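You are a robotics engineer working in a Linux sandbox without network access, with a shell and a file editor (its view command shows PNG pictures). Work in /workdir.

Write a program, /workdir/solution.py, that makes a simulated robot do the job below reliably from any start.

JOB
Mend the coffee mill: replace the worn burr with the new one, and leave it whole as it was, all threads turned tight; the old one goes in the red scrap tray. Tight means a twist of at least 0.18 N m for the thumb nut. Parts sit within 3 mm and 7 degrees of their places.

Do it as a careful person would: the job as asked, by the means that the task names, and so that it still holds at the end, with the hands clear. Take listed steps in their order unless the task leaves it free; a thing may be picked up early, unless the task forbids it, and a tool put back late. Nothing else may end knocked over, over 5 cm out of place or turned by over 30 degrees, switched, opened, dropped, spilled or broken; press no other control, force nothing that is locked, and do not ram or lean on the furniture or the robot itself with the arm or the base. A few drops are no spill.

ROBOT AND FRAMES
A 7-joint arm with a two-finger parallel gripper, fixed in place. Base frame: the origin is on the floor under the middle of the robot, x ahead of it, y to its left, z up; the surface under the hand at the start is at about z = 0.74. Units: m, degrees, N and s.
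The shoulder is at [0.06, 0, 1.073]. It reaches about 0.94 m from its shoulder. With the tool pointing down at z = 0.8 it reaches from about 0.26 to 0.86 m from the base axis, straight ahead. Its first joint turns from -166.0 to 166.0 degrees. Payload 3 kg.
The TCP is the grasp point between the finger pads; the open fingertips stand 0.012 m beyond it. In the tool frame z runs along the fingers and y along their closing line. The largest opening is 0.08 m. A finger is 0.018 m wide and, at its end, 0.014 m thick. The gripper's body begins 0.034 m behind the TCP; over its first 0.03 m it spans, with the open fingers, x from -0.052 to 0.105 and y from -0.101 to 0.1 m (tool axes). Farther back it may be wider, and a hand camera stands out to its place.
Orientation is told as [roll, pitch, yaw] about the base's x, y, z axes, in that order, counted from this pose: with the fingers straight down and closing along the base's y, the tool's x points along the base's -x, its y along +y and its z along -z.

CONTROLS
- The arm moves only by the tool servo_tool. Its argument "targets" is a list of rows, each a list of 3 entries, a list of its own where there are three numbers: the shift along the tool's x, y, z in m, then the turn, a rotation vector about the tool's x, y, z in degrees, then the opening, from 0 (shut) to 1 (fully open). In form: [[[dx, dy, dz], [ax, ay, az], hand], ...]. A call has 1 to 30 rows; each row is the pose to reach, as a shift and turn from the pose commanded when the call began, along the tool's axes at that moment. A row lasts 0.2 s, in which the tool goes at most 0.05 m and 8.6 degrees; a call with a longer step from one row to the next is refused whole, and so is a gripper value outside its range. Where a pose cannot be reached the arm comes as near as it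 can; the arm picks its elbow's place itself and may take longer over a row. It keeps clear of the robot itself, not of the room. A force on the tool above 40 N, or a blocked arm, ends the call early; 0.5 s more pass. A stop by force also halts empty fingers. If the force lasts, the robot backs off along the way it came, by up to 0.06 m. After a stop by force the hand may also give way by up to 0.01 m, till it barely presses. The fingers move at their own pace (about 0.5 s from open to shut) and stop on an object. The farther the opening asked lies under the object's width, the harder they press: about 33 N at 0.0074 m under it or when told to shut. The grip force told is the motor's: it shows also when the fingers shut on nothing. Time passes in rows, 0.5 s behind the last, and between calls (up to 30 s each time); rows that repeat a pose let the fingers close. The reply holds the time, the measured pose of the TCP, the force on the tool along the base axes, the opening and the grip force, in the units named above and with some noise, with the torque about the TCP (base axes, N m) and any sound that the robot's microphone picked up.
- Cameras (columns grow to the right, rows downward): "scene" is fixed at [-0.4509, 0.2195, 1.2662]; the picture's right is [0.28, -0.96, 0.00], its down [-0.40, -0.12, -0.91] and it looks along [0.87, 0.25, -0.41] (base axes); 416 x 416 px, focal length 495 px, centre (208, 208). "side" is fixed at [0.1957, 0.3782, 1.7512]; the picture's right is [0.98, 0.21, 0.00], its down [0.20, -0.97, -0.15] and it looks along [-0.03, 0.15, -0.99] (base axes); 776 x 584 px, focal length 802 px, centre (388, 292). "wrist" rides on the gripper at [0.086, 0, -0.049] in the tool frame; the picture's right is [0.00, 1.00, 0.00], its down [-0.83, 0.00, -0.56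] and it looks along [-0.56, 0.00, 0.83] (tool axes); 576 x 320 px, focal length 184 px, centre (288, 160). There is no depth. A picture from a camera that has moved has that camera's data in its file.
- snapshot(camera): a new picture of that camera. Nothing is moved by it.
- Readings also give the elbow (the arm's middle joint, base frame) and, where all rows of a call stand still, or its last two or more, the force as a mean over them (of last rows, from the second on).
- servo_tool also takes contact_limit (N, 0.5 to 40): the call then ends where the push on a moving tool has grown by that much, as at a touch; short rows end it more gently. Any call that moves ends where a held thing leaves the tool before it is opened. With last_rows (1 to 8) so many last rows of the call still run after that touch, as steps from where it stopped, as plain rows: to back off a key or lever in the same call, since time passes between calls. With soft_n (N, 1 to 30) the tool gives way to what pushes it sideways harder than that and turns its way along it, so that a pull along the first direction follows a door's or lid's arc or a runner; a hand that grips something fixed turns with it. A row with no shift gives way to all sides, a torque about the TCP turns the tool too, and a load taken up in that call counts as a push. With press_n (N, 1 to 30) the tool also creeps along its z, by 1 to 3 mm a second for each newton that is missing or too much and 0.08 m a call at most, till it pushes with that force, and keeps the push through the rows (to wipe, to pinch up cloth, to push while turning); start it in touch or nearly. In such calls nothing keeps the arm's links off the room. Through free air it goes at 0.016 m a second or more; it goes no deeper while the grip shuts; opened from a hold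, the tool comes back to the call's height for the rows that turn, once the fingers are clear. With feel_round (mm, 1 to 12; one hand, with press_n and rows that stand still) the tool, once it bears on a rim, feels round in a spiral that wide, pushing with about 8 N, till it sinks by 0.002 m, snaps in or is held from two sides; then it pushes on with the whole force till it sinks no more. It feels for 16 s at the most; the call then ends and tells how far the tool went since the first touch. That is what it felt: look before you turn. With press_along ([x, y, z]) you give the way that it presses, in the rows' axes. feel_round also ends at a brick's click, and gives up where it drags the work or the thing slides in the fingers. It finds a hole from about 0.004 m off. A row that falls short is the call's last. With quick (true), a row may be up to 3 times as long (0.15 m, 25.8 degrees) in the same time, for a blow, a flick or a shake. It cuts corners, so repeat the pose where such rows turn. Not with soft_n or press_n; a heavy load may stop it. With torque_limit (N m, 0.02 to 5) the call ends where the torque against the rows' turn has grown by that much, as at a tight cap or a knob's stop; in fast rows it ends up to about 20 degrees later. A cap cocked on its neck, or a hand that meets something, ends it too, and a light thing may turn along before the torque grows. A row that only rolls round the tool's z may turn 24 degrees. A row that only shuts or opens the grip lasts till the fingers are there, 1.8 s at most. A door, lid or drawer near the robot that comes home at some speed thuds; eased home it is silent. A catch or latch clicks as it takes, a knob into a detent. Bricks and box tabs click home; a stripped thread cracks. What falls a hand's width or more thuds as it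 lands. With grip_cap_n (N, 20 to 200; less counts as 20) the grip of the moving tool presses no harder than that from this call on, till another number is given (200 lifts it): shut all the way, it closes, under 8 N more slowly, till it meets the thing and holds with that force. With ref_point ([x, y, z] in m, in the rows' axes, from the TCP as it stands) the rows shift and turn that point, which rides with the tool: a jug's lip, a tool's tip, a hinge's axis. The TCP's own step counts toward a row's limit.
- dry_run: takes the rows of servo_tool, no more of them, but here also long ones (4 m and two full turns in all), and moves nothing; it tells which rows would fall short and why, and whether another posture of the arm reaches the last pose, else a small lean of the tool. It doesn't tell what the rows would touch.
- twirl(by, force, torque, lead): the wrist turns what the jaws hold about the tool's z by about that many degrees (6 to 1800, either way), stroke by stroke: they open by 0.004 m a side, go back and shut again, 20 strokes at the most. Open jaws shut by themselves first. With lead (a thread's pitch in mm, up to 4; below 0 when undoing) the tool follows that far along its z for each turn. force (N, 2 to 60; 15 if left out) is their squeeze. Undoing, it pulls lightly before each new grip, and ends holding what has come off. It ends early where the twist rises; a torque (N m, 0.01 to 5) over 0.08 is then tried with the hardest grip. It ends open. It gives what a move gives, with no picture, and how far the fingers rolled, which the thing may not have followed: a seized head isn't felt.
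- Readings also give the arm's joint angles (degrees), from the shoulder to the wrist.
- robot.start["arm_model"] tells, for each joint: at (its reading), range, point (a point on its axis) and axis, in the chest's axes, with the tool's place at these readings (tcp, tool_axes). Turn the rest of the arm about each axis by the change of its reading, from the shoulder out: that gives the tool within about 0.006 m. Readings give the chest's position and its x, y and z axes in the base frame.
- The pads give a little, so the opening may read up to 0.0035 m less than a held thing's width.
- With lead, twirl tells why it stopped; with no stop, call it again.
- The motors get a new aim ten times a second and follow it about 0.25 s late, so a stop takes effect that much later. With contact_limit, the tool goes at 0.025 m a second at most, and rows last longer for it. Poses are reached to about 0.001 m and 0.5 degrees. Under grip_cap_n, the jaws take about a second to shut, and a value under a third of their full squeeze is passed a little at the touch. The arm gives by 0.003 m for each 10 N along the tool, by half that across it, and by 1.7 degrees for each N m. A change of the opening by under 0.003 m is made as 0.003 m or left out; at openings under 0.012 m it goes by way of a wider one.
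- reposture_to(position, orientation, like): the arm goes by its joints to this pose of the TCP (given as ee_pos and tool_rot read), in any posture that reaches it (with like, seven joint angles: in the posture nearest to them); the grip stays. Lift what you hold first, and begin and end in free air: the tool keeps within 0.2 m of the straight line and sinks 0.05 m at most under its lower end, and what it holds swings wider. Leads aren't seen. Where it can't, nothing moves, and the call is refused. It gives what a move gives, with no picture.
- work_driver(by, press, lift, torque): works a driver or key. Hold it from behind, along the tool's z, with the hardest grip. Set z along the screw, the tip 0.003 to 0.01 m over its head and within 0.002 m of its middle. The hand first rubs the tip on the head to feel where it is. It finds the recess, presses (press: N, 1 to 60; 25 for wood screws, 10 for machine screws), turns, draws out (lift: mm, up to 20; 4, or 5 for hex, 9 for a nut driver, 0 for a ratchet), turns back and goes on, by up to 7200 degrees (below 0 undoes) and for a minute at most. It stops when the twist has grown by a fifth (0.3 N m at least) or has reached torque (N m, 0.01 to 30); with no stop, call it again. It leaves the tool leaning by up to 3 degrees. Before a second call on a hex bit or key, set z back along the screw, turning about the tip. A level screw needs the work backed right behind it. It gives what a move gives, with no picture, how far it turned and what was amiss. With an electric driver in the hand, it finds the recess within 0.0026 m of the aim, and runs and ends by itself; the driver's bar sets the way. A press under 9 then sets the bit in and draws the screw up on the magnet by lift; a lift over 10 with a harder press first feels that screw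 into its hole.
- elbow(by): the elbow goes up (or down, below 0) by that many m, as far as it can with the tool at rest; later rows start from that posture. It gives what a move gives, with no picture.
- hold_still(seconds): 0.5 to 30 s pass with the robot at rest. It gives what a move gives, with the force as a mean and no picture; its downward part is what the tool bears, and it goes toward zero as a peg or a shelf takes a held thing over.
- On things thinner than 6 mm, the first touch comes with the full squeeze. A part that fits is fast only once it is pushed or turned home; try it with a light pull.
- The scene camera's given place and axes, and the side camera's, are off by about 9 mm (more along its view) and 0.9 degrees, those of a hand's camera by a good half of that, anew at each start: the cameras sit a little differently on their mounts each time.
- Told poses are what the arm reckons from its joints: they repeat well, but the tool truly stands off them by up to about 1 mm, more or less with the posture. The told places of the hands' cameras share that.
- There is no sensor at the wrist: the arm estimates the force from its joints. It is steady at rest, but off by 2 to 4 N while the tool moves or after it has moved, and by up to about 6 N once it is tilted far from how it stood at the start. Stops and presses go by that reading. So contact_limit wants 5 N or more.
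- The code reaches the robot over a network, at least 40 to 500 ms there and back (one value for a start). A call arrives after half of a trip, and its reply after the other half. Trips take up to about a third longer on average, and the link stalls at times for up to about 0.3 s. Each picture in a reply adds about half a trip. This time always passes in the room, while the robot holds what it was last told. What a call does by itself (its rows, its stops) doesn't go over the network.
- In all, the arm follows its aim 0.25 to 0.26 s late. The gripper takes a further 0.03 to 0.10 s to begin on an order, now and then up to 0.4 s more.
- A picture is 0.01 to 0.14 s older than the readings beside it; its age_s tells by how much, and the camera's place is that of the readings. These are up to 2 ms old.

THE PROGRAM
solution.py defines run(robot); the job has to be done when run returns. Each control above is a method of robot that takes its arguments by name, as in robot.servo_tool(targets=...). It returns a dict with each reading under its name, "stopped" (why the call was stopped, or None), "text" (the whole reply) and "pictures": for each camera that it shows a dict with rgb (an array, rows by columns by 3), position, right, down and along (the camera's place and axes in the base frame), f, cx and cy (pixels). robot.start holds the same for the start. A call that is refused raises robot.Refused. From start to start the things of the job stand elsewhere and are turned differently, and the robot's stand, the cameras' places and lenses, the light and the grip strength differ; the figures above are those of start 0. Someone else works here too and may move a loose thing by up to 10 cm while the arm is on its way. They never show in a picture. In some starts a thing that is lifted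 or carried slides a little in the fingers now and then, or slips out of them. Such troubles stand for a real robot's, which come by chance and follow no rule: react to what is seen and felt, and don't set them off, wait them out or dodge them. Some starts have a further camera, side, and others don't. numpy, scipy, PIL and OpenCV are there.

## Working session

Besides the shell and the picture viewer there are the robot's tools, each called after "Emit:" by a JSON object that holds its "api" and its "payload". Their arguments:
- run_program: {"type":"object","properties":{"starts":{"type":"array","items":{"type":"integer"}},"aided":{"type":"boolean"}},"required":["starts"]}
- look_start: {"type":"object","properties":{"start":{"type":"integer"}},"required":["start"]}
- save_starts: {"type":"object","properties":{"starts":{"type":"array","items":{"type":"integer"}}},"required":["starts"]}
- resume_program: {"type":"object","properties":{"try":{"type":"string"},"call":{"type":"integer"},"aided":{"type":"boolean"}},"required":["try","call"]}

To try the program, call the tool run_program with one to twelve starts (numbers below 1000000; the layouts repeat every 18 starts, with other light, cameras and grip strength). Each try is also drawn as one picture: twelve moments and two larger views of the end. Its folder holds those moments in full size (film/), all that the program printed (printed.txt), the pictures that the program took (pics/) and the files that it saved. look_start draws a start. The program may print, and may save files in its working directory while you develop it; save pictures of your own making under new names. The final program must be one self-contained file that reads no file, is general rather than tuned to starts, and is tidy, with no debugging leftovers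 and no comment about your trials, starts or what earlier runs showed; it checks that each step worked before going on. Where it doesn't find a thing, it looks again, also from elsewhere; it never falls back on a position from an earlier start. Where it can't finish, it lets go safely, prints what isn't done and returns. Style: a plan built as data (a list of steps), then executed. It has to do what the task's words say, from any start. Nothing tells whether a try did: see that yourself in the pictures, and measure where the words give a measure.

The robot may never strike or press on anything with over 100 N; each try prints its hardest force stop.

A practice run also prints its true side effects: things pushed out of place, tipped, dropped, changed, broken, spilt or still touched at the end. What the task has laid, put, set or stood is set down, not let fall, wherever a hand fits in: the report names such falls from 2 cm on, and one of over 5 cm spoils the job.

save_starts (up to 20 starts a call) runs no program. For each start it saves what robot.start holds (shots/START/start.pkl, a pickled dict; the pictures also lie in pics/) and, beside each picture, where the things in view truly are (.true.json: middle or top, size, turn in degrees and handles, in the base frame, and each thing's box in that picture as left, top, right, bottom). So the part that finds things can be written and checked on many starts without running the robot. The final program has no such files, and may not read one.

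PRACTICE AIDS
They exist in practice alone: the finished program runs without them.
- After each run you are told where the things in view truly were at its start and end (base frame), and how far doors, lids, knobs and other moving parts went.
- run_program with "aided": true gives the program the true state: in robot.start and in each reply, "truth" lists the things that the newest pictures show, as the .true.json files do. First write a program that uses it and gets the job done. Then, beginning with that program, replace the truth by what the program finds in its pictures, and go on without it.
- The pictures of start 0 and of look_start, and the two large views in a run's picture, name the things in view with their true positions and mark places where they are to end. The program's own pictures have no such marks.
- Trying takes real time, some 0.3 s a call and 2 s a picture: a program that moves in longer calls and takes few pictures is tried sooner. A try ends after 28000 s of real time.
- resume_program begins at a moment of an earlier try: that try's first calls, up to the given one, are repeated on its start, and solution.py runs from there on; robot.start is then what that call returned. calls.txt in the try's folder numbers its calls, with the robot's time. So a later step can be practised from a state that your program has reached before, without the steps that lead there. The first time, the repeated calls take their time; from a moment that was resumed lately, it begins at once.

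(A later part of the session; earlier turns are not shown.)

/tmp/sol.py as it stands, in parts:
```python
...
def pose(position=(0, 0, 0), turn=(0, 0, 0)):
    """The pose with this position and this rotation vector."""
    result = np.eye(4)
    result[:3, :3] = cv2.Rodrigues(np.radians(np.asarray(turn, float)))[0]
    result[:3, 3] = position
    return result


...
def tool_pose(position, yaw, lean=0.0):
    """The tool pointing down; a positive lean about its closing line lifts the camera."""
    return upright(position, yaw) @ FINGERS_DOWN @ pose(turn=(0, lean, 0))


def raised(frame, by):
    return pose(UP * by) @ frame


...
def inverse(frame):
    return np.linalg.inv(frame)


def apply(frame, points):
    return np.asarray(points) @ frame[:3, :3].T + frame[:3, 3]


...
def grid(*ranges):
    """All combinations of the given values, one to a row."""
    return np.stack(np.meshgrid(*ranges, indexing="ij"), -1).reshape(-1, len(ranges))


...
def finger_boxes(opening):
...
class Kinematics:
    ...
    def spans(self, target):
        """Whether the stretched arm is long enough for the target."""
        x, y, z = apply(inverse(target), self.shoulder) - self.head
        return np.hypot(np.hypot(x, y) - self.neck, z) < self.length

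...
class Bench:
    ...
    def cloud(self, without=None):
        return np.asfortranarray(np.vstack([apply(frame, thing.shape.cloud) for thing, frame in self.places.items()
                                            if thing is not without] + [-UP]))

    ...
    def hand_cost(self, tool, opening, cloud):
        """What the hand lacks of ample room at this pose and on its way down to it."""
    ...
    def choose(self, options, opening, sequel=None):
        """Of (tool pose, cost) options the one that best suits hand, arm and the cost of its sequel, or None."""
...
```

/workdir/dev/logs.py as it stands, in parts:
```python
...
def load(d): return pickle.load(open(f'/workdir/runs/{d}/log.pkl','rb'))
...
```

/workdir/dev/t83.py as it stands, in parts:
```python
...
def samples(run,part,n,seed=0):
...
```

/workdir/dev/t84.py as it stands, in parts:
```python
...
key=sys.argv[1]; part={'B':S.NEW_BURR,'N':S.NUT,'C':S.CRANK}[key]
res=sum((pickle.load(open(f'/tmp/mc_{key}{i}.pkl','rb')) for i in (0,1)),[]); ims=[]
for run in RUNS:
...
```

View /workdir/dev/z.png

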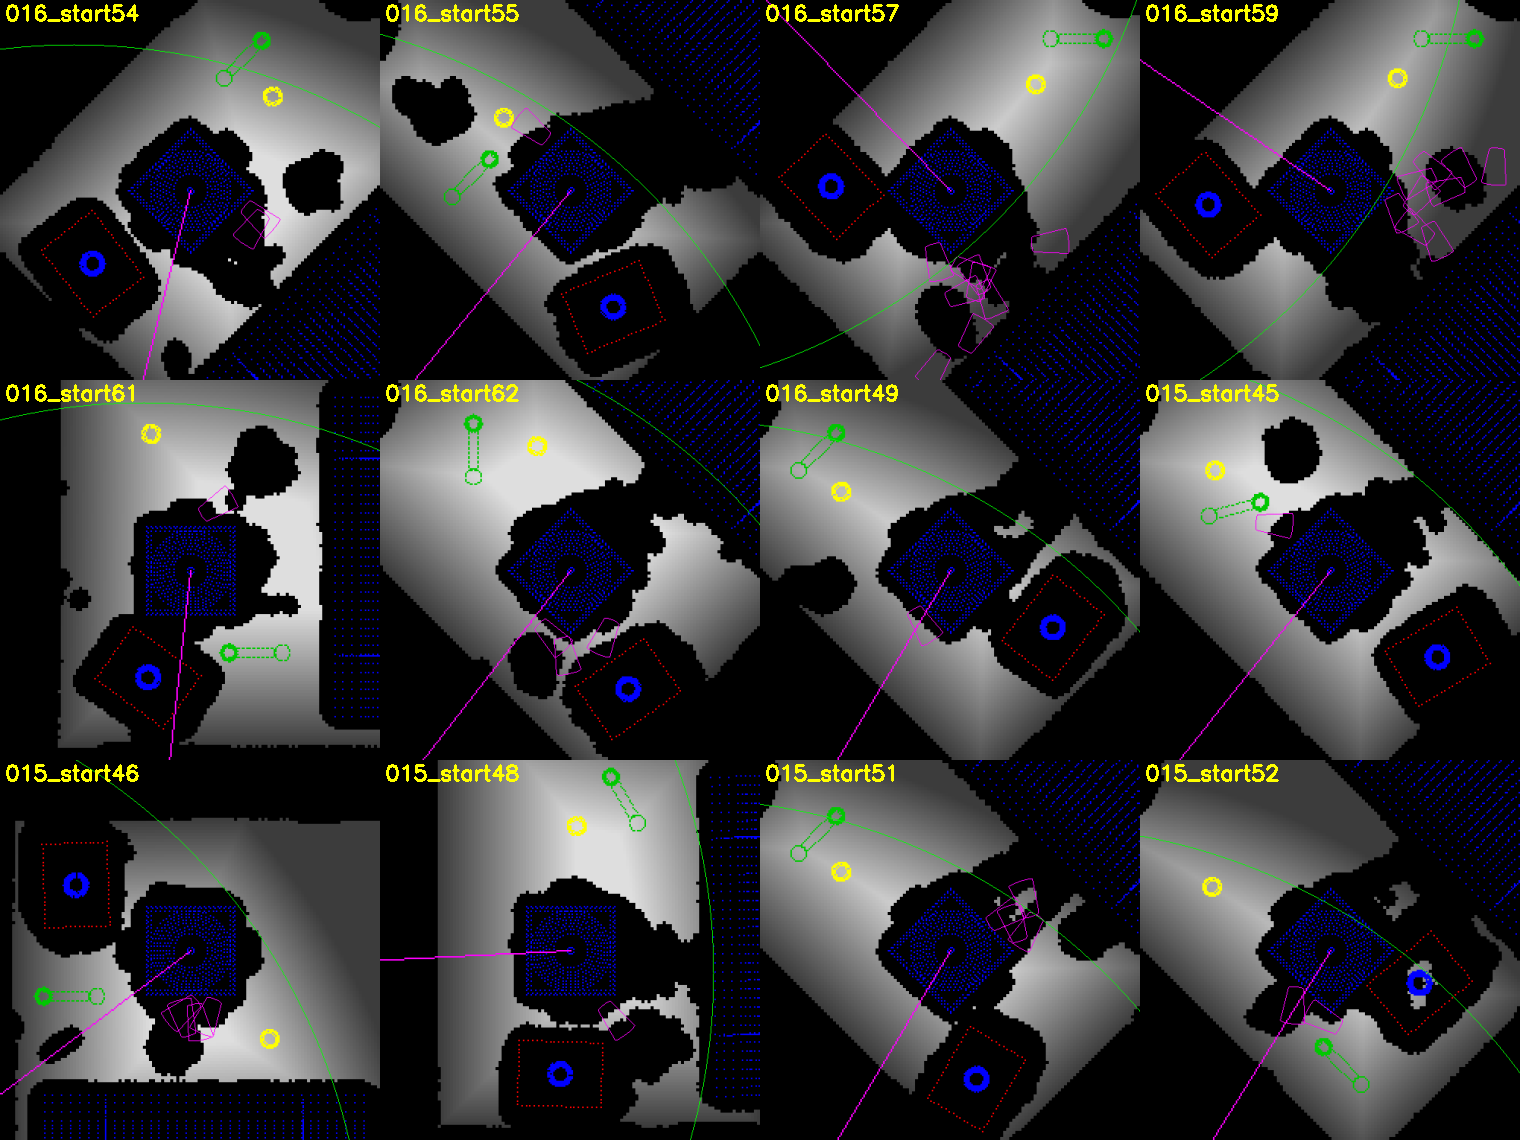

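```bash
cd /workdir/dev; export OMP_NUM_THREADS=1; cat > t85.py <<'E'
from t83 import *
key=sys.argv[1]; part={'B':S.NEW_BURR,'N':S.NUT,'C':S.CRANK}[key]
res=sum((pickle.load(open(f'/tmp/mc_{key}{i}.pkl','rb')) for i in (0,1)),[])
X=[(q,f) for q,f,r in res if r=='X'][int(sys.argv[2])::2]
for run,f in X:
    job,_=samples(run,part,0); b=job.bench; others=b.cloud(); job.places[part]=f; cloud=b.cloud(); mid=S.apply(f,S.UP*part.length/2); pts=S.apply(f,part.shape.cloud)
    ok=[]; nh=0; t=time.time()
    for yaw,ln,roll in S.grid(range(0,360,10),range(-24,49,8),(-24,-16,-8,0,8,16,24)):
        R=S.tool_pose(mid,yaw,ln)@S.pose(turn=(roll,0,0)); done=False
        loc=S.apply(S.inverse(R),pts)
        for sh in (0,-.007,.007):
            band=loc[np.abs(loc[:,0]-sh)<.012]; lo,hi=band[:,1].min(),band[:,1].max(); op=hi-lo+.008
            tool=R@S.pose((sh,(lo+hi)/2,0))
            low=(tool[2,:3]*np.array(S.finger_boxes(op)[:2])).min(1).sum(1).min()+tool[2,3]-.74
            tool=S.raised(tool,max(0,.0015-low))
            if not b.kinematics.spans(tool) or not np.isfinite(b.hand_cost(tool,op,cloud)): continue
            nh+=1
            if b.choose([(tool,0)],op): ok.append((int(yaw),int(ln),int(roll),int(np.degrees(np.arcsin(abs(tool[:3,1]@f[:3,2])))))); break
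    ok.sort(key=lambda o:abs(o[2]))
    print(run,np.round(mid[:2],3),'hand',nh,'ok',len(ok),'level',sum(o[2]==0 for o in ok),ok[:4],'%.0fs'%(time.time()-t),flush=True)
E
time (python t85.py B 0 > /tmp/o1 2>&1 & python t85.py B 1 > /tmp/o2 2>&1; wait); cat /tmp/o1 /tmp/o2 | sort
```

```text
015_start45 [0.379 0.557] hand 41 ok 31 level 3 [(300, -16, 0, 53), (310, -16, 0, 43), (320, -16, 0, 33), (100, 40, 8, 69)] 9s
015_start46 [0.62 0.35] hand 3 ok 0 level 0 [] 7s
015_start46 [0.622 0.341] hand 13 ok 0 level 0 [] 8s
015_start46 [0.64  0.336] hand 26 ok 1 level 0 [(120, -24, -8, 22)] 8s
015_start46 [0.653 0.344] hand 7 ok 0 level 0 [] 6s
015_start48 [ 0.729 -0.061] hand 19 ok 16 level 2 [(90, -24, 0, 36), (90, -16, 0, 36), (90, -24, -8, 32), (100, -24, -8, 22)] 8s
015_start51 [0.49  0.646] hand 0 ok 0 level 0 [] 5s
015_start51 [0.502 0.635] hand 0 ok 0 level 0 [] 5s
015_start51 [0.518 0.668] hand 6 ok 2 level 0 [(190, 0, 16, 78), (200, 0, 16, 81)] 5s
015_start51 [0.52  0.626] hand 2 ok 0 level 0 [] 5s
015_start52 [0.407 0.564] hand 15 ok 15 level 0 [(200, 48, 8, 54), (220, 48, -8, 49), (10, -24, -16, 57), (80, -24, 16, 11)] 8s
015_start52 [0.446 0.545] hand 8 ok 4 level 0 [(250, 48, -8, 76), (250, 48, -16, 71), (260, 48, -16, 70), (270, 40, -24, 60)] 9s
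016_start49 [0.382 0.53 ] hand 17 ok 5 level 0 [(200, 40, 16, 69), (240, 48, -16, 74), (20, -24, -24, 60), (200, 32, 24, 61)] 7s
016_start54 [0.296 0.559] hand 20 ok 0 level 0 [] 8s
016_start54 [0.303 0.572] hand 45 ok 2 level 1 [(180, -24, 0, 39), (330, 40, 24, 27)] 7s
016_start55 [0.475 0.646] hand 41 ok 14 level 4 [(310, -16, 0, 11), (320, -24, 0, 2), (320, -16, 0, 2), (330, -24, 0, 7)] 7s
016_start57 [ 0.545 -0.758] hand 0 ok 0 level 0 [] 2s
016_start57 [ 0.549 -0.618] hand 3 ok 3 level 1 [(210, 40, 0, 73), (220, 48, -8, 71), (230, 48, -16, 67)] 5s
016_start57 [ 0.584 -0.659] hand 17 ok 2 level 0 [(120, 24, 16, 74), (60, -8, 24, 34)] 4s
016_start57 [ 0.591 -0.63 ] hand 0 ok 0 level 0 [] 5s
016_start57 [ 0.597 -0.714] hand 3 ok 0 level 0 [] 3s
016_start57 [ 0.6   -0.637] hand 0 ok 0 level 0 [] 4s
016_start57 [ 0.604 -0.646] hand 0 ok 0 level 0 [] 4s
016_start57 [ 0.618 -0.666] hand 3 ok 0 level 0 [] 3s
016_start57 [ 0.697 -0.593] hand 2 ok 0 level 0 [] 3s
016_start59 [ 0.763 -0.446] hand 0 ok 0 level 0 [] 4s
016_start59 [ 0.785 -0.468] hand 0 ok 0 level 0 [] 3s
016_start59 [ 0.787 -0.406] hand 0 ok 0 level 0 [] 4s
016_start59 [ 0.79  -0.426] hand 0 ok 0 level 0 [] 3s
016_start59 [ 0.804 -0.389] hand 23 ok 12 level 0 [(170, 16, -16, 30), (180, 16, -16, 40), (190, 16, -16, 50), (220, 8, -16, 79)] 5s
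016_start59 [ 0.81  -0.483] hand 0 ok 0 level 0 [] 2s
016_start59 [ 0.825 -0.417] hand 7 ok 1 level 0 [(170, 32, -24, 39)] 3s
016_start59 [ 0.844 -0.39 ] hand 40 ok 4 level 0 [(170, 32, -8, 39), (170, 32, -16, 33), (170, 40, -24, 25), (220, 24, -24, 59)] 4s
016_start59 [ 0.889 -0.386] hand 0 ok 0 level 0 [] 2s
016_start61 [0.156 0.664] hand 11 ok 1 level 1 [(270, -24, 0, 56)] 8s
016_start62 [0.393 0.373] hand 29 ok 0 level 0 [] 7s
016_start62 [0.411 0.349] hand 75 ok 48 level 6 [(120, -8, 0, 17), (130, -8, 0, 27), (310, 8, 0, 27), (310, 16, 0, 27)] 8s
016_start62 [0.463 0.373] hand 1 ok 1 level 0 [(140, -16, -8, 76)] 6s
real	1m45.903s
user	3m24.930s
sys	0m0.310s
```

```bash
cd /workdir/dev; ls | grep -v '^t[0-9]*\.py' | head -60; cat trace.py rec.py; ls ../runs | tail -30
```

```text
armvis.py
bare_015_start45.pkl
bare_015_start46.pkl
bare_015_start47.pkl
bare_015_start48.pkl
bare_015_start50.pkl
bare_015_start51.pkl
bare_015_start52.pkl
bare_016_start49.pkl
bare_016_start53.pkl
bare_016_start54.pkl
bare_016_start55.pkl
bare_016_start56.pkl
bare_016_start57.pkl
bare_016_start58.pkl
bare_016_start59.pkl
bare_016_start60.pkl
bare_016_start61.pkl
bare_016_start62.pkl
bare_017_start12.pkl
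base.py
cal.pkl
cal7.pkl
drop.py
drops.py
holds.py
logs.py
m_scene0.png
m_scene1.png
m_side0.png
m_side1.png
m_wrist0.png
m_wrist1.png
mk.sh
mont.py
mount_011_start10.pkl
mount_011_start14.pkl
mount_011_start16.pkl
mount_011_start3.pkl
mount_012_start0.pkl
mount_012_start1.pkl
mount_012_start10.pkl
mount_012_start14.pkl
mount_012_start15.pkl
mount_012_start2.pkl
mount_012_start4.pkl
mount_012_start5.pkl
mount_013_start18.pkl
mount_013_start19.pkl
mount_013_start20.pkl
mount_013_start21.pkl
mount_013_start22.pkl
mount_013_start23.pkl
mount_013_start24.pkl
mount_013_start25.pkl
mount_013_start26.pkl
mount_013_start27.pkl
mount_013_start28.pkl
mount_013_start29.pkl
mount_014_start30.pkl


# ---- practice only: tracing
def _fmt(x):
    if isinstance(x, Thing): return x.name
    if isinstance(x, np.ndarray) and x.shape == (4, 4): return '(%.4f %.4f %.4f t%.0f y%.0f)' % (*x[:3, 3], tilt_of(x), bearing(x[:3, 0]))
    if isinstance(x, (float, np.floating)): return '%.4f' % x
    if isinstance(x, Stance): return 'stance %.3f sw%d lean%.0f %s' % (x.cost, x.swing, np.degrees(np.arcsin(x.tool[2, 0])), np.round(x.tool[:3, 3], 3))
    return str(x)
_J = []
def _truth(part):
    name = {'crank': 'mill crank', 'scrap tray': 'red scrap tray', 'leaflet stand': 'fermenting jar leaflet'}.get(part.name, part.name)
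    for x in (_J[0].arm.reading.get('truth') or []):
        if x['name'] == name: return 'TRUE c%s t%s y%s' % (x['centre'], x['tilt'], x['yaw'])
    return ''
def _wrap(cls, name, show):
    f = getattr(cls, name)
    def g(self, *a, **k):
        pre = getattr(getattr(self, 'bench', None), 'hold', None)
        r = f(self, *a, **k)
        t = show(self, a, r, pre)
        if t: print('  ' + t)
        return r
    g.__name__ = name; setattr(cls, name, g)
def _centre(p, f): return np.round(apply(f, (p.shape.cloud.min(0) + p.shape.cloud.max(0)) / 2), 4)
_init = Job.__init__
def _i(self, robot): _init(self, robot); _J[:] = [self]
Job.__init__ = _i
_bf = best_first; _last = [[]]
def best_first(s):
    r = _bf(s); _last[0] = r; return r
def _top(): return str([(round(float(a), 2), round(tilt_of(f))) for a, f in _last[0][:3]])
_wrap(Sight, 'spot', lambda s, a, r, p: 'spot %s %s %s %s' % (a[0].name, _top(), _fmt(s.places.get(a[0])) if r else 'NO', '' if r else _truth(a[0])))
_wrap(Sight, 'lying', lambda s, a, r, p: a[3] > 0.1 and 'lying %s %s %s' % (a[0].name, _top(), r and _fmt(r[0][1])))
_wrap(Sight, 'examine', lambda s, a, r, p: 'examine %s %s %s %s' % (a[0].name, _top(), (_fmt(s.places[a[0]]), _centre(a[0], s.places[a[0]])) if r else 'NO', _truth(a[0])))
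_wrap(Sight, 'see_hold', lambda s, a, r, p: np.abs(s.bench.hold - p).max() > 1e-6 and 'hold moved %s %s' % (np.round((s.bench.hold - p)[:3, 3] * 1e3, 1), np.round(turn_of(s.bench.hold @ inverse(p)), 1)))
_rises = []
def _sos(s, a, r, p):
    import sys
    if sys._getframe(2).f_code.co_name == 'start_stroke' and r is not None: print('%.1f' % (r * 1e3), end=' '); return
    return 'on spindle %s %s %s' % (a[0].name, None if r is None else round(r * 1e3, 1), '' if r is None or not a[0].symmetry else round(turn_of(inverse(s.bench.seats[a[0]]) @ s.places[a[0]])[2], 1))
_wrap(Sight, 'see_on_spindle', _sos)
def _ch(s, a, r, p):
    import sys
    return sys._getframe(2).f_code.co_name != 'look_from' and len(a[0]) != 1 and '%s %s' % (sys._getframe(2).f_code.co_name, _fmt(r))
_wrap(Bench, 'choose', _ch)
_wrap(Job, 'lower', lambda s, a, r, p: 'short %.1f (goal tilt %.0f)' % (r * 1e3, tilt_of(a[0])))
_wrap(Arm, 'feel_down', lambda s, a, r, p: 'felt z%.4f %s' % (s.tool[2, 3] - _J[0].bench.height, (s.reading['stopped'] or '')[18:60]))
_wrap(Job, 'grip', lambda s, a, r, p: not r and 'grip missed %.4f' % s.arm.width)
_wrap(Job, 'reach_for', lambda s, a, r, p: not r and 'reach_for False %s' % (s.arm.reading['stopped'] or '')[:40])
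def _tn(s, a, r, p):
    if abs(a[0]) < 10: print(int(np.clip(round((s.arm.width - .0244) * 1e4), 0, 9)), end='')
_wrap(Job, 'turn_nut', _tn)
_lose = Bench.lose
def _l(self, thing):
    if thing is self.load and not self.arm.holding: print('  SLIP %s at %.3f from mill, z %.3f clock %s %s' % (thing.name, apart(self.arm.tool, self.places[MILL]), self.arm.tool[2, 3] - self.height, self.arm.reading['clock'], _truth(thing)))
    _lose(self, thing)
Bench.lose = _l
_perform = perform
def perform(job, action, arguments):
    print('\n#', action.__name__, *map(_fmt, arguments), job.arm.reading['clock'], end=' ')
    return _perform(job, action, arguments)


# ---- practice only: record all replies
import pickle as _pk, time as _tm
class _Rec:
    def __init__(s, robot):
        s._r = robot; s.start = robot.start; s.Refused = robot.Refused; s.log = [('start', {}, robot.start)]; s.tag = ''
    def __getattr__(s, name):
        f = getattr(s._r, name)
        def call(**k):
            import sys
            fr = sys._getframe(1); st = []
            while fr and len(st) < 7:
                st.append(fr.f_code.co_name); fr = fr.f_back
            try:
                r = f(**k)
            except s.Refused as e:
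                s.log.append((name, dict(k, stack=st), {'refused': str(e)})); print('REFUSED', name, e); raise
            s.log.append((name, dict(k, stack=st), r))
            return r
        return call
_run = run
def run(robot):
    rec = _Rec(robot); t = _tm.time(); c = _tm.process_time()
    try:
        _run(rec)
    finally:
        _pk.dump(rec.log, open('log.pkl', 'wb')); print('real %.0f s, cpu %.0f s' % (_tm.time() - t, _tm.process_time() - c))
016_start58
016_start59
016_start60
016_start61
016_start62
017_start0
017_start1
017_start10
017_start12
017_start2
017_start3
017_start4
017_start5
017_start6
017_start7
017_start8
017_start9
018_start100
018_start101
018_start102
018_start103
018_start104
018_start105
018_start106
018_start107
018_start108
018_start109
018_start110
018_start111
019_start100
```

```bash
cd /workdir/dev; ls | grep '\.py$' | grep -v '^t[0-9]*\.py' | xargs; cat drop.py drops.py; grep -h "SLIP" -A6 ../runs/01[3-7]*/printed.txt | grep -E "SLIP|examine.*TRUE" | cut -c1-210 | head -120
```

```text
armvis.py base.py drop.py drops.py holds.py logs.py mont.py ortho.py overview.py quiet.py rec.py replay.py scene.py show.py survey.py trace.py tri.py v1.py v2.py zoom0.py


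# ---- practice only: lets parts fall on the way, to exercise the recovery
import sys as _sys
_swing = Arm.swing; _rng = []; _seen = set()
def _drop(self, target, joints):
    if not _rng: _rng.append(np.random.default_rng(int(np.asarray(self.robot.start['pictures']['scene']['rgb']).sum()) % 100000))
    rng = _rng[0]
    names = []; fr = _sys._getframe(1)
    while fr: names.append(fr.f_code.co_name); fr = fr.f_back
    if self.holding and apart(self.tool, target) > 0.05 and 'take' not in names and 'withdraw' not in names:
        key = (_J[0].bench.load.name, 'put_on' in names)
        if key not in _seen:
            _seen.add(key)
            if rng.random() < 0.75:
                f = rng.random(); q0 = self.joints
                q = q0 + f * (joints - q0); here = self.kinematics.forward(q)
                if f > 0.03: _swing(self, here, q)
                d = (target - self.tool)[:3, 3]; d = d / max(np.linalg.norm(d), 0.04) * 0.04
                d = d @ self.aim[:3, :3]; self.holding = False
                self.rows([(d * k / 4, (0, 0, 0), 0.06) for k in (1, 2, 3, 4, 4, 4)])
                self.rows([((0, 0, 0), (0, 0, 0), 0)] * 6)
                print('  DROP', key, 'share %.2f from mill %.3f' % (f, apart(self.tool, _J[0].places[MILL])), _truth(_J[0].bench.load))
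                raise Slipped
    return _swing(self, target, joints)
Arm.swing = _drop
PLAN[8:] = PLAN[-1:]


# ---- practice only: drop tests
import time as _t
_T0 = _t.time(); _rng = []
class _Abort(Exception): pass
def _true(part):
    name = {'crank': 'mill crank'}.get(part.name, part.name)
    for x in (_J[0].arm.reading.get('truth') or []):
        if x['name'] == name: return x
_scan = Sight.scan; _scans = [0]
def _sc(self, thing, spot):
    _scans[0] += 1
    if _scans[0] > 5: raise Failed('harness: too many scans')
    return _scan(self, thing, spot)
Sight.scan = _sc
_pick = Job.pick_up; _picks = [0]
def _pk_(self, part, just_found):
    _picks[0] += 1
    if _picks[0] > 6 or _t.time() - _T0 > 6500: raise Failed('harness: too many picks or too late')
    return _pick(self, part, just_found)
Job.pick_up = _pk_
def drop(job, part, near):
    if not _rng: _rng.append(np.random.default_rng(int(abs(job.places[MILL][0, 3]) * 1e7) % 100000))
    rng = _rng[0]; mill = job.places[MILL][:3, 3]
    if _t.time() - _T0 > 5000: return
    job.take(part)
    for _ in range(30):
        r = rng.uniform(0.015, 0.06) if near else rng.uniform(0.05, 0.12)
        az = rng.uniform(0, 360); yaw = rng.uniform(0, 360)
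        at = mill + r * heading(az) + UP * (0.185 - 0.45 * r)
        if job.bench.leeway(at[None])[0] < 0.1: continue
        try:
            job.carry([(upright(at, yaw + d), 1e-4 * d) for d in range(0, 360, 30)], 0); break
        except Failed: pass
    job.arm.set_fingers(part.width + 0.012); job.give_up(part); job.sight.robot.hold_still(seconds=1.5)
    job.arm.set_fingers(part.width + PLAY)
    x = _true(part); print('DROP %s r %.3f ->' % (part.name, r), x and ('r %.3f z %.3f t%s' % (np.linalg.norm(np.subtract(x['centre'], mill)[:2]), x['centre'][2] - .74, x['tilt'])))
    if x and x['centre'][2] < .7: raise Failed('harness: floor')
    job.take(part); print('  RECOVERED real %.0f' % (_t.time() - _T0))
def _group(part, nears, after):
    def drops(job):
        try:
            for near in nears:
                _scans[0] = _picks[0] = 0
                perform(job, drop, (part, near))
            _scans[0] = _picks[0] = 0
            perform(job, after, (part,))
        except Failed as e:
            print('\nGROUP FAILED', part.name, e, _truth(part))
            if job.bench.load: perform(job, Job.withdraw, ())
        _scans[0] = _picks[0] = 0
    return drops
PLAN = PLAN[:2] + [('nut', _group(NUT, (1, 0), Job.park)), ('crank', _group(CRANK, (1, 0), Job.park)), PLAN[4],
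                   ('burr', _group(NEW_BURR, (1, 0, 1), Job.put_on))]
  SLIP crank at 0.215 from mill, z 0.140 clock 347.9 TRUE c[0.13, 0.467, 0.757] t125 y-26.0
  examine crank [(0.28, 0), (0.27, 168), (0.26, 90)] NO TRUE c[0.13, 0.467, 0.757] t125 y-26.0
  examine crank [(0.28, 90), (0.27, 168), (0.18, 90)] NO TRUE c[0.13, 0.467, 0.757] t125 y-26.0
  SLIP new burr at 0.155 from mill, z 0.192 clock 300.2 TRUE c[0.514, 0.399, 0.757] t93 y-21.0
  examine new burr [(0.49, 98), (0.34, 98), (0.31, 98)] ('(0.5432 0.4110 0.7562 t98 y60)', array([0.5322, 0.3916, 0.753 ])) TRUE c[0.531, 0.393, 0.753] t99 y-24.0
  SLIP crank at 0.052 from mill, z 0.188 clock 603.9 TRUE c[0.394, 0.595, 0.757] t76 y46.0
  examine crank [(0.46, 90), (0.42, 90), (0.27, 90)] NO TRUE c[0.392, 0.597, 0.753] t72 y38.0
  examine crank [(0.49, 90), (0.42, 90), (0.38, 90)] NO TRUE c[0.392, 0.597, 0.753] t72 y38.0
  SLIP new burr at 0.158 from mill, z 0.175 clock 725.2 TRUE c[0.222, 0.575, 0.762] t0 y105.0
  examine new burr [(0.56, 0), (0.28, 98), (0.23, 0)] ('(0.2226 0.5749 0.7395 t0 y0)', array([0.2226, 0.5749, 0.762 ])) TRUE c[0.222, 0.575, 0.762] t0 y105.0
  SLIP new burr at 0.165 from mill, z 0.167 clock 318.8 TRUE c[0.018, 0.32, 0.321] t130 y1.0
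  examine new burr [(0.28, 107), (0.21, 88), (0.19, 123)] NO TRUE c[-0.409, -0.007, 0.013] t99 y-57.0
  examine new burr [(0.36, 133), (0.35, 28), (0.2, 0)] NO TRUE c[-0.409, -0.007, 0.013] t99 y-57.0
  examine new burr [(0.36, 98), (0.28, 98), (0.25, 103)] NO TRUE c[-0.409, -0.007, 0.013] t99 y-57.0
  SLIP crank at 0.000 from mill, z 0.190 clock 203.9 TRUE c[0.661, -0.409, 0.853] t88 y-45.0
  examine crank [(0.67, 91), (0.1, 60), (0.05, 168)] ('(0.6280 -0.3941 0.8591 t91 y-47)', array([ 0.6627, -0.4082,  0.8496])) TRUE c[0.662, -0.409, 0.85] t91 y-46.0
  SLIP crank at 0.000 from mill, z 0.189 clock 212.4 TRUE c[0.583, 0.532, 0.772] t152 y-175.0
  examine crank [(0.09, 3), (0.08, 0), (0.05, 2)] NO TRUE c[0.595, 0.522, 0.751] t90 y-144.0
  examine crank [(0.7, 90), (0.52, 73), (0.36, 90)] ('(0.6327 0.5292 0.7509 t90 y-145)', array([0.5949, 0.5214, 0.7509])) TRUE c[0.595, 0.522, 0.751] t90 y-144.0
  SLIP new burr at 0.155 from mill, z 0.193 clock 302.9 TRUE c[0.375, 0.62, 0.762] t0 y81.0
  examine new burr [(0.58, 0), (0.22, 98), (0.21, 98)] ('(0.3756 0.6209 0.7402 t0 y0)', array([0.3756, 0.6209, 0.7627])) TRUE c[0.375, 0.62, 0.762] t0 y81.0
  SLIP thumb nut at 0.096 from mill, z 0.174 clock 190.8 TRUE c[0.322, 0.638, 0.748] t0 y-80.0
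  examine thumb nut [(0.83, 0), (0.59, 180), (0.43, 90)] ('(0.3229 0.6379 0.7397 t0 y-0)', array([0.3229, 0.6379, 0.7472])) TRUE c[0.322, 0.638, 0.747] t0 y-80.0
  SLIP crank at 0.118 from mill, z 0.208 clock 449.0 TRUE c[0.484, 0.465, 0.753] t82 y148.0
  examine crank [(0.69, 90), (0.54, 73), (0.41, 0)] ('(0.5050 0.4332 0.7509 t90 y148)', array([0.4832, 0.4651, 0.7509])) TRUE c[0.483, 0.464, 0.751] t90 y148.0
  SLIP new burr at 0.014 from mill, z 0.218 clock 325.3 TRUE c[0.403, 0.603, 0.855] t33 y146.0
  examine new burr [(0.71, 33), (0.34, 0), (0.3, 98)] ('(0.3962 0.5922 0.8363 t33 y60)', array([0.4022, 0.6028, 0.8552])) TRUE c[0.403, 0.603, 0.855] t33 y146.0
  examine new burr [(0.68, 33), (0.3, 0), (0.29, 97)] ('(0.3949 0.5921 0.8365 t33 y60)', array([0.4017, 0.6025, 0.8553])) TRUE c[0.402, 0.603, 0.855] t33 y142.0
  SLIP crank at 0.201 from mill, z 0.162 clock 344.5 TRUE c[0.205, 0.326, 0.752] t90 y172.0
  examine crank [(0.55, 90), (0.53, 91), (0.48, 73)] ('(0.2402 0.3352 0.7511 t90 y172)', array([0.203 , 0.3248, 0.7511])) TRUE c[0.205, 0.326, 0.752] t90 y173.0
  SLIP crank at 0.175 from mill, z 0.154 clock 321.4 TRUE c[0.411, 0.33, 0.57] t66 y-105.0
  examine crank [(0.18, 90), (0.16, 1), (0.14, 0)] NO TRUE c[0.397, 0.232, 0.01] t168 y106.0
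  SLIP crank at 0.061 from mill, z 0.179 clock 236.1 TRUE c[0.338, 0.518, 0.821] t106 y-41.0
  examine crank [(0.15, 2), (0.13, 3), (0.09, 0)] NO TRUE c[0.336, 0.519, 0.82] t112 y-39.0
  SLIP worn burr at 0.000 from mill, z 0.202 clock 291.8 TRUE c[0.382, 0.495, 0.844] t0 y-46.0
  examine worn burr [(0.56, 0), (0.24, 0), (0.2, 98)] ('(0.3816 0.4948 0.8216 t0 y0)', array([0.3816, 0.4948, 0.8441])) TRUE c[0.382, 0.495, 0.844] t0 y-46.0
  SLIP thumb nut at 0.123 from mill, z 0.175 clock 428.4 TRUE c[0.373, 0.592, 0.749] t177 y176.0
  examine thumb nut [(0.73, 0), (0.68, 180), (0.43, 90)] ('(0.3741 0.5904 0.7401 t0 y-0)', array([0.3741, 0.5904, 0.7476])) TRUE c[0.373, 0.591, 0.747] t180 y175.0
  SLIP thumb nut at 0.018 from mill, z 0.191 clock 195.0 TRUE c[0.191, 0.618, 0.841] t37 y-139.0
  examine thumb nut [(0.43, 146), (0.17, 90), (0.02, 0)] NO TRUE c[0.191, 0.618, 0.841] t37 y-139.0
  SLIP crank at 0.034 from mill, z 0.185 clock 381.4 TRUE c[0.182, 0.594, 0.854] t57 y-25.0
  examine crank [(0.59, 58), (0.27, 90), (0.25, 73)] ('(0.1537 0.6209 0.8578 t58 y-25)', array([0.181 , 0.5938, 0.8544])) TRUE c[0.182, 0.594, 0.854] t57 y-25.0
  SLIP thumb nut at 0.024 from mill, z 0.188 clock 186.2 TRUE c[0.516, 0.584, 0.841] t104 y-169.0
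  examine thumb nut [(0.12, 90), (0.1, 105)] NO TRUE c[0.516, 0.584, 0.841] t104 y-169.0
  SLIP crank at 0.046 from mill, z 0.179 clock 370.0 TRUE c[0.516, 0.366, 0.778] t19 y49.0
  examine crank [(0.24, 73), (0.24, 70), (0.21, 90)] NO TRUE c[0.473, 0.381, 0.748] t163 y71.0
  SLIP thumb nut at 0.035 from mill, z 0.184 clock 199.7 TRUE c[0.647, 0.419, 0.841] t104 y67.0
  examine thumb nut [(0.17, 170), (0.11, 167), (0.08, 0)] NO TRUE c[0.647, 0.419, 0.841] t104 y67.0
  SLIP crank at 0.029 from mill, z 0.186 clock 397.5 TRUE c[0.643, 0.428, 0.85] t89 y-10.0
  examine crank [(0.71, 90), (0.43, 48), (0.19, 90)] ('(0.6113 0.4497 0.8414 t90 y-10)', array([0.6422, 0.4282, 0.8502])) TRUE c[0.643, 0.428, 0.85] t89 y-10.0
  SLIP crank at 0.104 from mill, z 0.152 clock 662.3 TRUE c[0.656, 0.333, 0.753] t73 y-41.0
  examine crank [(0.52, 73), (0.5, 73), (0.5, 73)] ('(0.6185 0.3448 0.7498 t73 y-40)', array([0.6553, 0.3334, 0.7529])) TRUE c[0.655, 0.333, 0.753] t72 y-41.0
  SLIP thumb nut at 0.029 from mill, z 0.187 clock 185.6 TRUE c[0.649, 0.025, 0.842] t87 y114.0
  examine thumb nut [(0.52, 86), (0.01, 180)] ('(0.6404 0.0229 0.8413 t86 y14)', array([0.6476, 0.025 , 0.8417])) TRUE c[0.649, 0.025, 0.842] t87 y114.0
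  SLIP thumb nut at 0.078 from mill, z 0.165 clock 323.2 TRUE c[0.533, 0.063, 0.749] t174 y154.0
  examine thumb nut [(0.73, 0), (0.67, 180), (0.39, 90)] ('(0.5304 0.0534 0.7401 t0 y-0)', array([0.5304, 0.0534, 0.7476])) TRUE c[0.531, 0.054, 0.747] t180 y-166.0
  SLIP crank at 0.026 from mill, z 0.188 clock 674.3 TRUE c[0.666, -0.01, 0.836] t175 y-61.0
  examine crank [(0.18, 90), (0.17, 3), (0.16, 153)] NO TRUE c[0.666, -0.01, 0.836] t177 y-60.0
  SLIP thumb nut at 0.027 from mill, z 0.189 clock 197.8 TRUE c[0.406, 0.49, 0.838] t25 y-15.0
  examine thumb nut [(0.12, 0), (0.08, 180), (0.08, 76)] NO TRUE c[0.406, 0.49, 0.838] t25 y-15.0
  SLIP crank at 0.044 from mill, z 0.179 clock 387.7 TRUE c[0.205, 0.12, 0.101] t109 y115.0
  SLIP new burr at 0.033 from mill, z 0.218 clock 458.9 TRUE c[0.37, 0.508, 0.855] t9 y-35.0
  examine new burr [(0.49, 16), (0.31, 149), (0.24, 90)] ('(0.3663 0.5144 0.8333 t16 y-70)', array([0.3695, 0.5091, 0.855 ])) TRUE c[0.37, 0.508, 0.855] t9 y-35.0
  SLIP new burr at 0.051 from mill, z 0.205 clock 567.5 TRUE c[0.359, 0.449, 0.87] t0 y61.0
  examine new burr [(0.63, 1), (0.34, 136), (0.23, 0)] ('(0.3590 0.4470 0.8478 t0 y-0)', array([0.359 , 0.447 , 0.8703])) TRUE c[0.359, 0.449, 0.87] t0 y61.0
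  SLIP new burr at 0.040 from mill, z 0.210 clock 638.6 TRUE c[0.394, 0.475, 0.859] t33 y172.0
  examine new burr [(0.62, 38), (0.36, 23), (0.22, 0)] ('(0.3989 0.4595 0.8429 t38 y106)', array([0.3947, 0.4728, 0.8605])) TRUE c[0.394, 0.475, 0.859] t33 y172.0
  SLIP thumb nut at 0.047 from mill, z 0.178 clock 195.4 TRUE c[0.547, -0.508, 0.839] t157 y68.0
  examine thumb nut [(0.51, 157), (0.0, 0), (0.0, 90)] ('(0.5489 -0.5093 0.8438 t157 y-65)', array([ 0.5464, -0.5076,  0.8369])) TRUE c[0.547, -0.508, 0.839] t157 y68.0
  SLIP crank at 0.024 from mill, z 0.189 clock 268.1 TRUE c[0.467, -0.392, 0.757] t178 y-60.0
  SLIP new burr at 0.040 from mill, z 0.212 clock 374.4 TRUE c[0.535, -0.517, 0.867] t18 y133.0
  examine new burr [(0.67, 20), (0.32, 98), (0.25, 85)] ('(0.5287 -0.5136 0.8453 t20 y-12)', array([ 0.5352, -0.5173,  0.8665])) TRUE c[0.535, -0.517, 0.867] t18 y133.0
  SLIP new burr at 0.180 from mill, z 0.230 clock 453.8 TRUE c[0.768, -0.499, 0.761] t102 y5.0
  examine new burr [(0.53, 104), (0.53, 103), (0.47, 98)] ('(0.7831 -0.5188 0.7588 t104 y-56)', array([ 0.7701, -0.5012,  0.7535])) TRUE c[0.769, -0.5, 0.753] t99 y12.0
  SLIP new burr at 0.044 from mill, z 0.208 clock 610.6 TRUE c[0.58, -0.503, 0.859] t38 y160.0
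  examine new burr [(0.58, 41), (0.34, 88), (0.21, 89)] ('(0.5902 -0.4911 0.8414 t41 y-127)', array([ 0.5809, -0.5024,  0.8585])) TRUE c[0.58, -0.503, 0.859] t38 y160.0
  SLIP new burr at 0.095 from mill, z 0.185 clock 706.6 TRUE c[0.436, -0.688, 0.756] t105 y112.0
  examine new burr [(0.59, 98), (0.24, 98), (0.22, 98)] ('(0.6125 -0.6338 0.7558 t98 y12)', array([ 0.5907, -0.6384,  0.7526])) TRUE c[0.59, -0.638, 0.753] t99 y-105.0
  SLIP thumb nut at 0.043 from mill, z 0.180 clock 187.2 TRUE c[0.377, 0.516, 0.842] t108 y-152.0
  examine thumb nut [(0.08, 70), (0.0, 180)] NO TRUE c[0.377, 0.516, 0.842] t108 y-152.0
  SLIP crank at 0.023 from mill, z 0.190 clock 361.7 TRUE c[0.278, 0.506, 0.754] t91 y-90.0
  examine crank [(0.23, 90), (0.23, 90), (0.22, 72)] NO TRUE c[0.281, 0.509, 0.751] t90 y-90.0
  examine crank [(0.65, 90), (0.49, 73), (0.35, 0)] ('(0.2645 0.5448 0.7514 t90 y-90)', array([0.2802, 0.5094, 0.7514])) TRUE c[0.281, 0.509, 0.751] t90 y-90.0
  SLIP crank at 0.093 from mill, z 0.160 clock 672.8 TRUE c[0.445, 0.468, 0.759] t55 y39.0
  examine crank [(0.55, 73), (0.51, 84), (0.5, 90)] ('(0.4239 0.4364 0.7502 t73 y33)', array([0.4459, 0.468 , 0.7533])) TRUE c[0.448, 0.467, 0.756] t72 y34.0
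  SLIP thumb nut at 0.051 from mill, z 0.176 clock 209.6 TRUE c[0.609, -0.417, 0.833] t90 y85.0
  examine thumb nut [(0.07, 0), (0.03, 0), (0.01, 90)] NO TRUE c[0.609, -0.417, 0.833] t90 y85.0
  SLIP crank at 0.032 from mill, z 0.186 clock 428.5 TRUE c[0.611, -0.299, 0.763] t73 y-116.0
  examine crank [(0.12, 1), (0.11, 2), (0.07, 2)] NO TRUE c[0.625, -0.295, 0.751] t90 y-137.0
  examine crank [(0.69, 90), (0.53, 73), (0.36, 73)] ('(0.6617 -0.2820 0.7513 t90 y-138)', array([ 0.6251, -0.2944,  0.7513])) TRUE c[0.625, -0.295, 0.751] t90 y-137.0
  SLIP crank at 0.088 from mill, z 0.160 clock 669.8 TRUE c[0.694, -0.31, 0.755] t0 y123.0
  examine crank [(0.68, 0), (0.49, 90), (0.38, 90)] ('(0.7143 -0.3394 0.7401 t0 y123)', array([ 0.6951, -0.3097,  0.7556])) TRUE c[0.694, -0.31, 0.755] t0 y123.0
  SLIP thumb nut at 0.045 from mill, z 0.178 clock 215.9 TRUE c[0.361, 0.555, 0.845] t151 y-136.0
  examine thumb nut [(0.43, 157), (0.1, 90), (0.09, 83)] NO TRUE c[0.361, 0.555, 0.845] t151 y-136.0
  SLIP crank at 0.027 from mill, z 0.187 clock 432.8 TRUE c[0.466, 0.719, 0.754] t98 y-175.0
  examine crank [(0.33, 8), (0.16, 73), (0.1, 0)] NO TRUE c[0.467, 0.722, 0.752] t90 y-175.0
  examine crank [(0.63, 90), (0.55, 73), (0.4, 0)] ('(0.5042 0.7092 0.7513 t90 y-174)', array([0.4675, 0.7212, 0.7513])) TRUE c[0.467, 0.722, 0.752] t90 y-175.0
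  SLIP crank at 0.059 from mill, z 0.172 clock 785.8 TRUE c[0.421, 0.551, 0.863] t0 y81.0
  examine crank [(0.71, 2), (0.26, 90), (0.26, 73)] ('(0.4170 0.5155 0.8485 t0 y82)', array([0.422 , 0.5505, 0.864 ])) TRUE c[0.421, 0.551, 0.863] t0 y81.0
  SLIP crank at 0.060 from mill, z 0.221 clock 865.0 TRUE c[0.393, 0.548, 0.857] t29 y85.0
  examine crank [(0.61, 27), (0.61, 27), (0.26, 3)] ('(0.3973 0.5085 0.8532 t27 y85)', array([0.3946, 0.5468, 0.857 ])) TRUE c[0.393, 0.548, 0.857] t29 y85.0
  SLIP thumb nut at 0.034 from mill, z 0.184 clock 182.4 TRUE c[0.128, 0.603, 0.838] t23 y69.0
  examine thumb nut [(0.48, 30), (0.19, 49), (0.07, 82)] ('(0.1279 0.6079 0.8321 t30 y-105)', array([0.1276, 0.6042, 0.8386])) TRUE c[0.128, 0.603, 0.838] t23 y69.0
  SLIP thumb nut at 0.057 from mill, z 0.174 clock 326.3 TRUE c[0.073, 0.496, 0.751] t44 y124.0
  examine thumb nut [(0.78, 45), (0.58, 131), (0.34, 180)] ('(0.0693 0.4919 0.7446 t45 y-25)', array([0.0735, 0.4952, 0.7498])) TRUE c[0.073, 0.496, 0.751] t45 y124.0
  SLIP crank at 0.037 from mill, z 0.182 clock 392.3 TRUE c[0.253, 0.582, 0.753] t77 y-139.0
  examine crank [(0.3, 90), (0.24, 73), (0.2, 90)] NO TRUE c[0.256, 0.58, 0.751] t90 y-140.0
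  examine crank [(0.59, 90), (0.56, 90), (0.56, 90)] ('(0.2728 0.6145 0.7513 t90 y-140)', array([0.2559, 0.5797, 0.7513])) TRUE c[0.256, 0.58, 0.751] t90 y-140.0
  SLIP thumb nut at 0.034 from mill, z 0.184 clock 206.6 TRUE c[0.397, 0.463, 0.842] t103 y-121.0
  examine thumb nut [(0.17, 0), (0.12, 180), (0.02, 0)] NO TRUE c[0.397, 0.463, 0.842] t103 y-121.0
  SLIP crank at 0.043 from mill, z 0.179 clock 407.0 TRUE c[0.719, 0.388, 0.69] t47 y-104.0
  SLIP new burr at 0.032 from mill, z 0.216 clock 526.9 TRUE c[0.41, 0.447, 0.855] t27 y175.0
  examine new burr [(0.67, 27), (0.26, 121), (0.25, 0)] ('(0.4169 0.4394 0.8361 t27 y120)', array([0.4105, 0.4474, 0.8561])) TRUE c[0.41, 0.447, 0.855] t27 y175.0
  SLIP new burr at 0.082 from mill, z 0.191 clock 629.9 TRUE c[0.61, 0.592, 0.756] t99 y144.0
  examine new burr [(0.62, 101), (0.61, 100), (0.48, 98)] ('(0.5980 0.5791 0.7600 t101 y-133)', array([0.6135, 0.5948, 0.7559])) TRUE c[0.611, 0.593, 0.756] t99 y144.0
  SLIP thumb nut at 0.000 from mill, z 0.193 clock 187.7 TRUE c[0.453, 0.495, 0.898] t0 y3.0
  examine thumb nut [(0.65, 0), (0.19, 90), (0.11, 90)] ('(0.4531 0.4941 0.8901 t0 y0)', array([0.4531, 0.4941, 0.8976])) TRUE c[0.453, 0.495, 0.898] t0 y3.0
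  SLIP thumb nut at 0.028 from mill, z 0.188 clock 238.6 TRUE c[0.458, 0.519, 0.838] t23 y150.0
  examine thumb nut [(0.29, 131), (0.21, 120), (0.17, 53)] NO TRUE c[0.458, 0.519, 0.838] t23 y150.0
  SLIP crank at 0.043 from mill, z 0.190 clock 437.1 TRUE c[0.465, 0.494, 0.85] t99 y176.0
```

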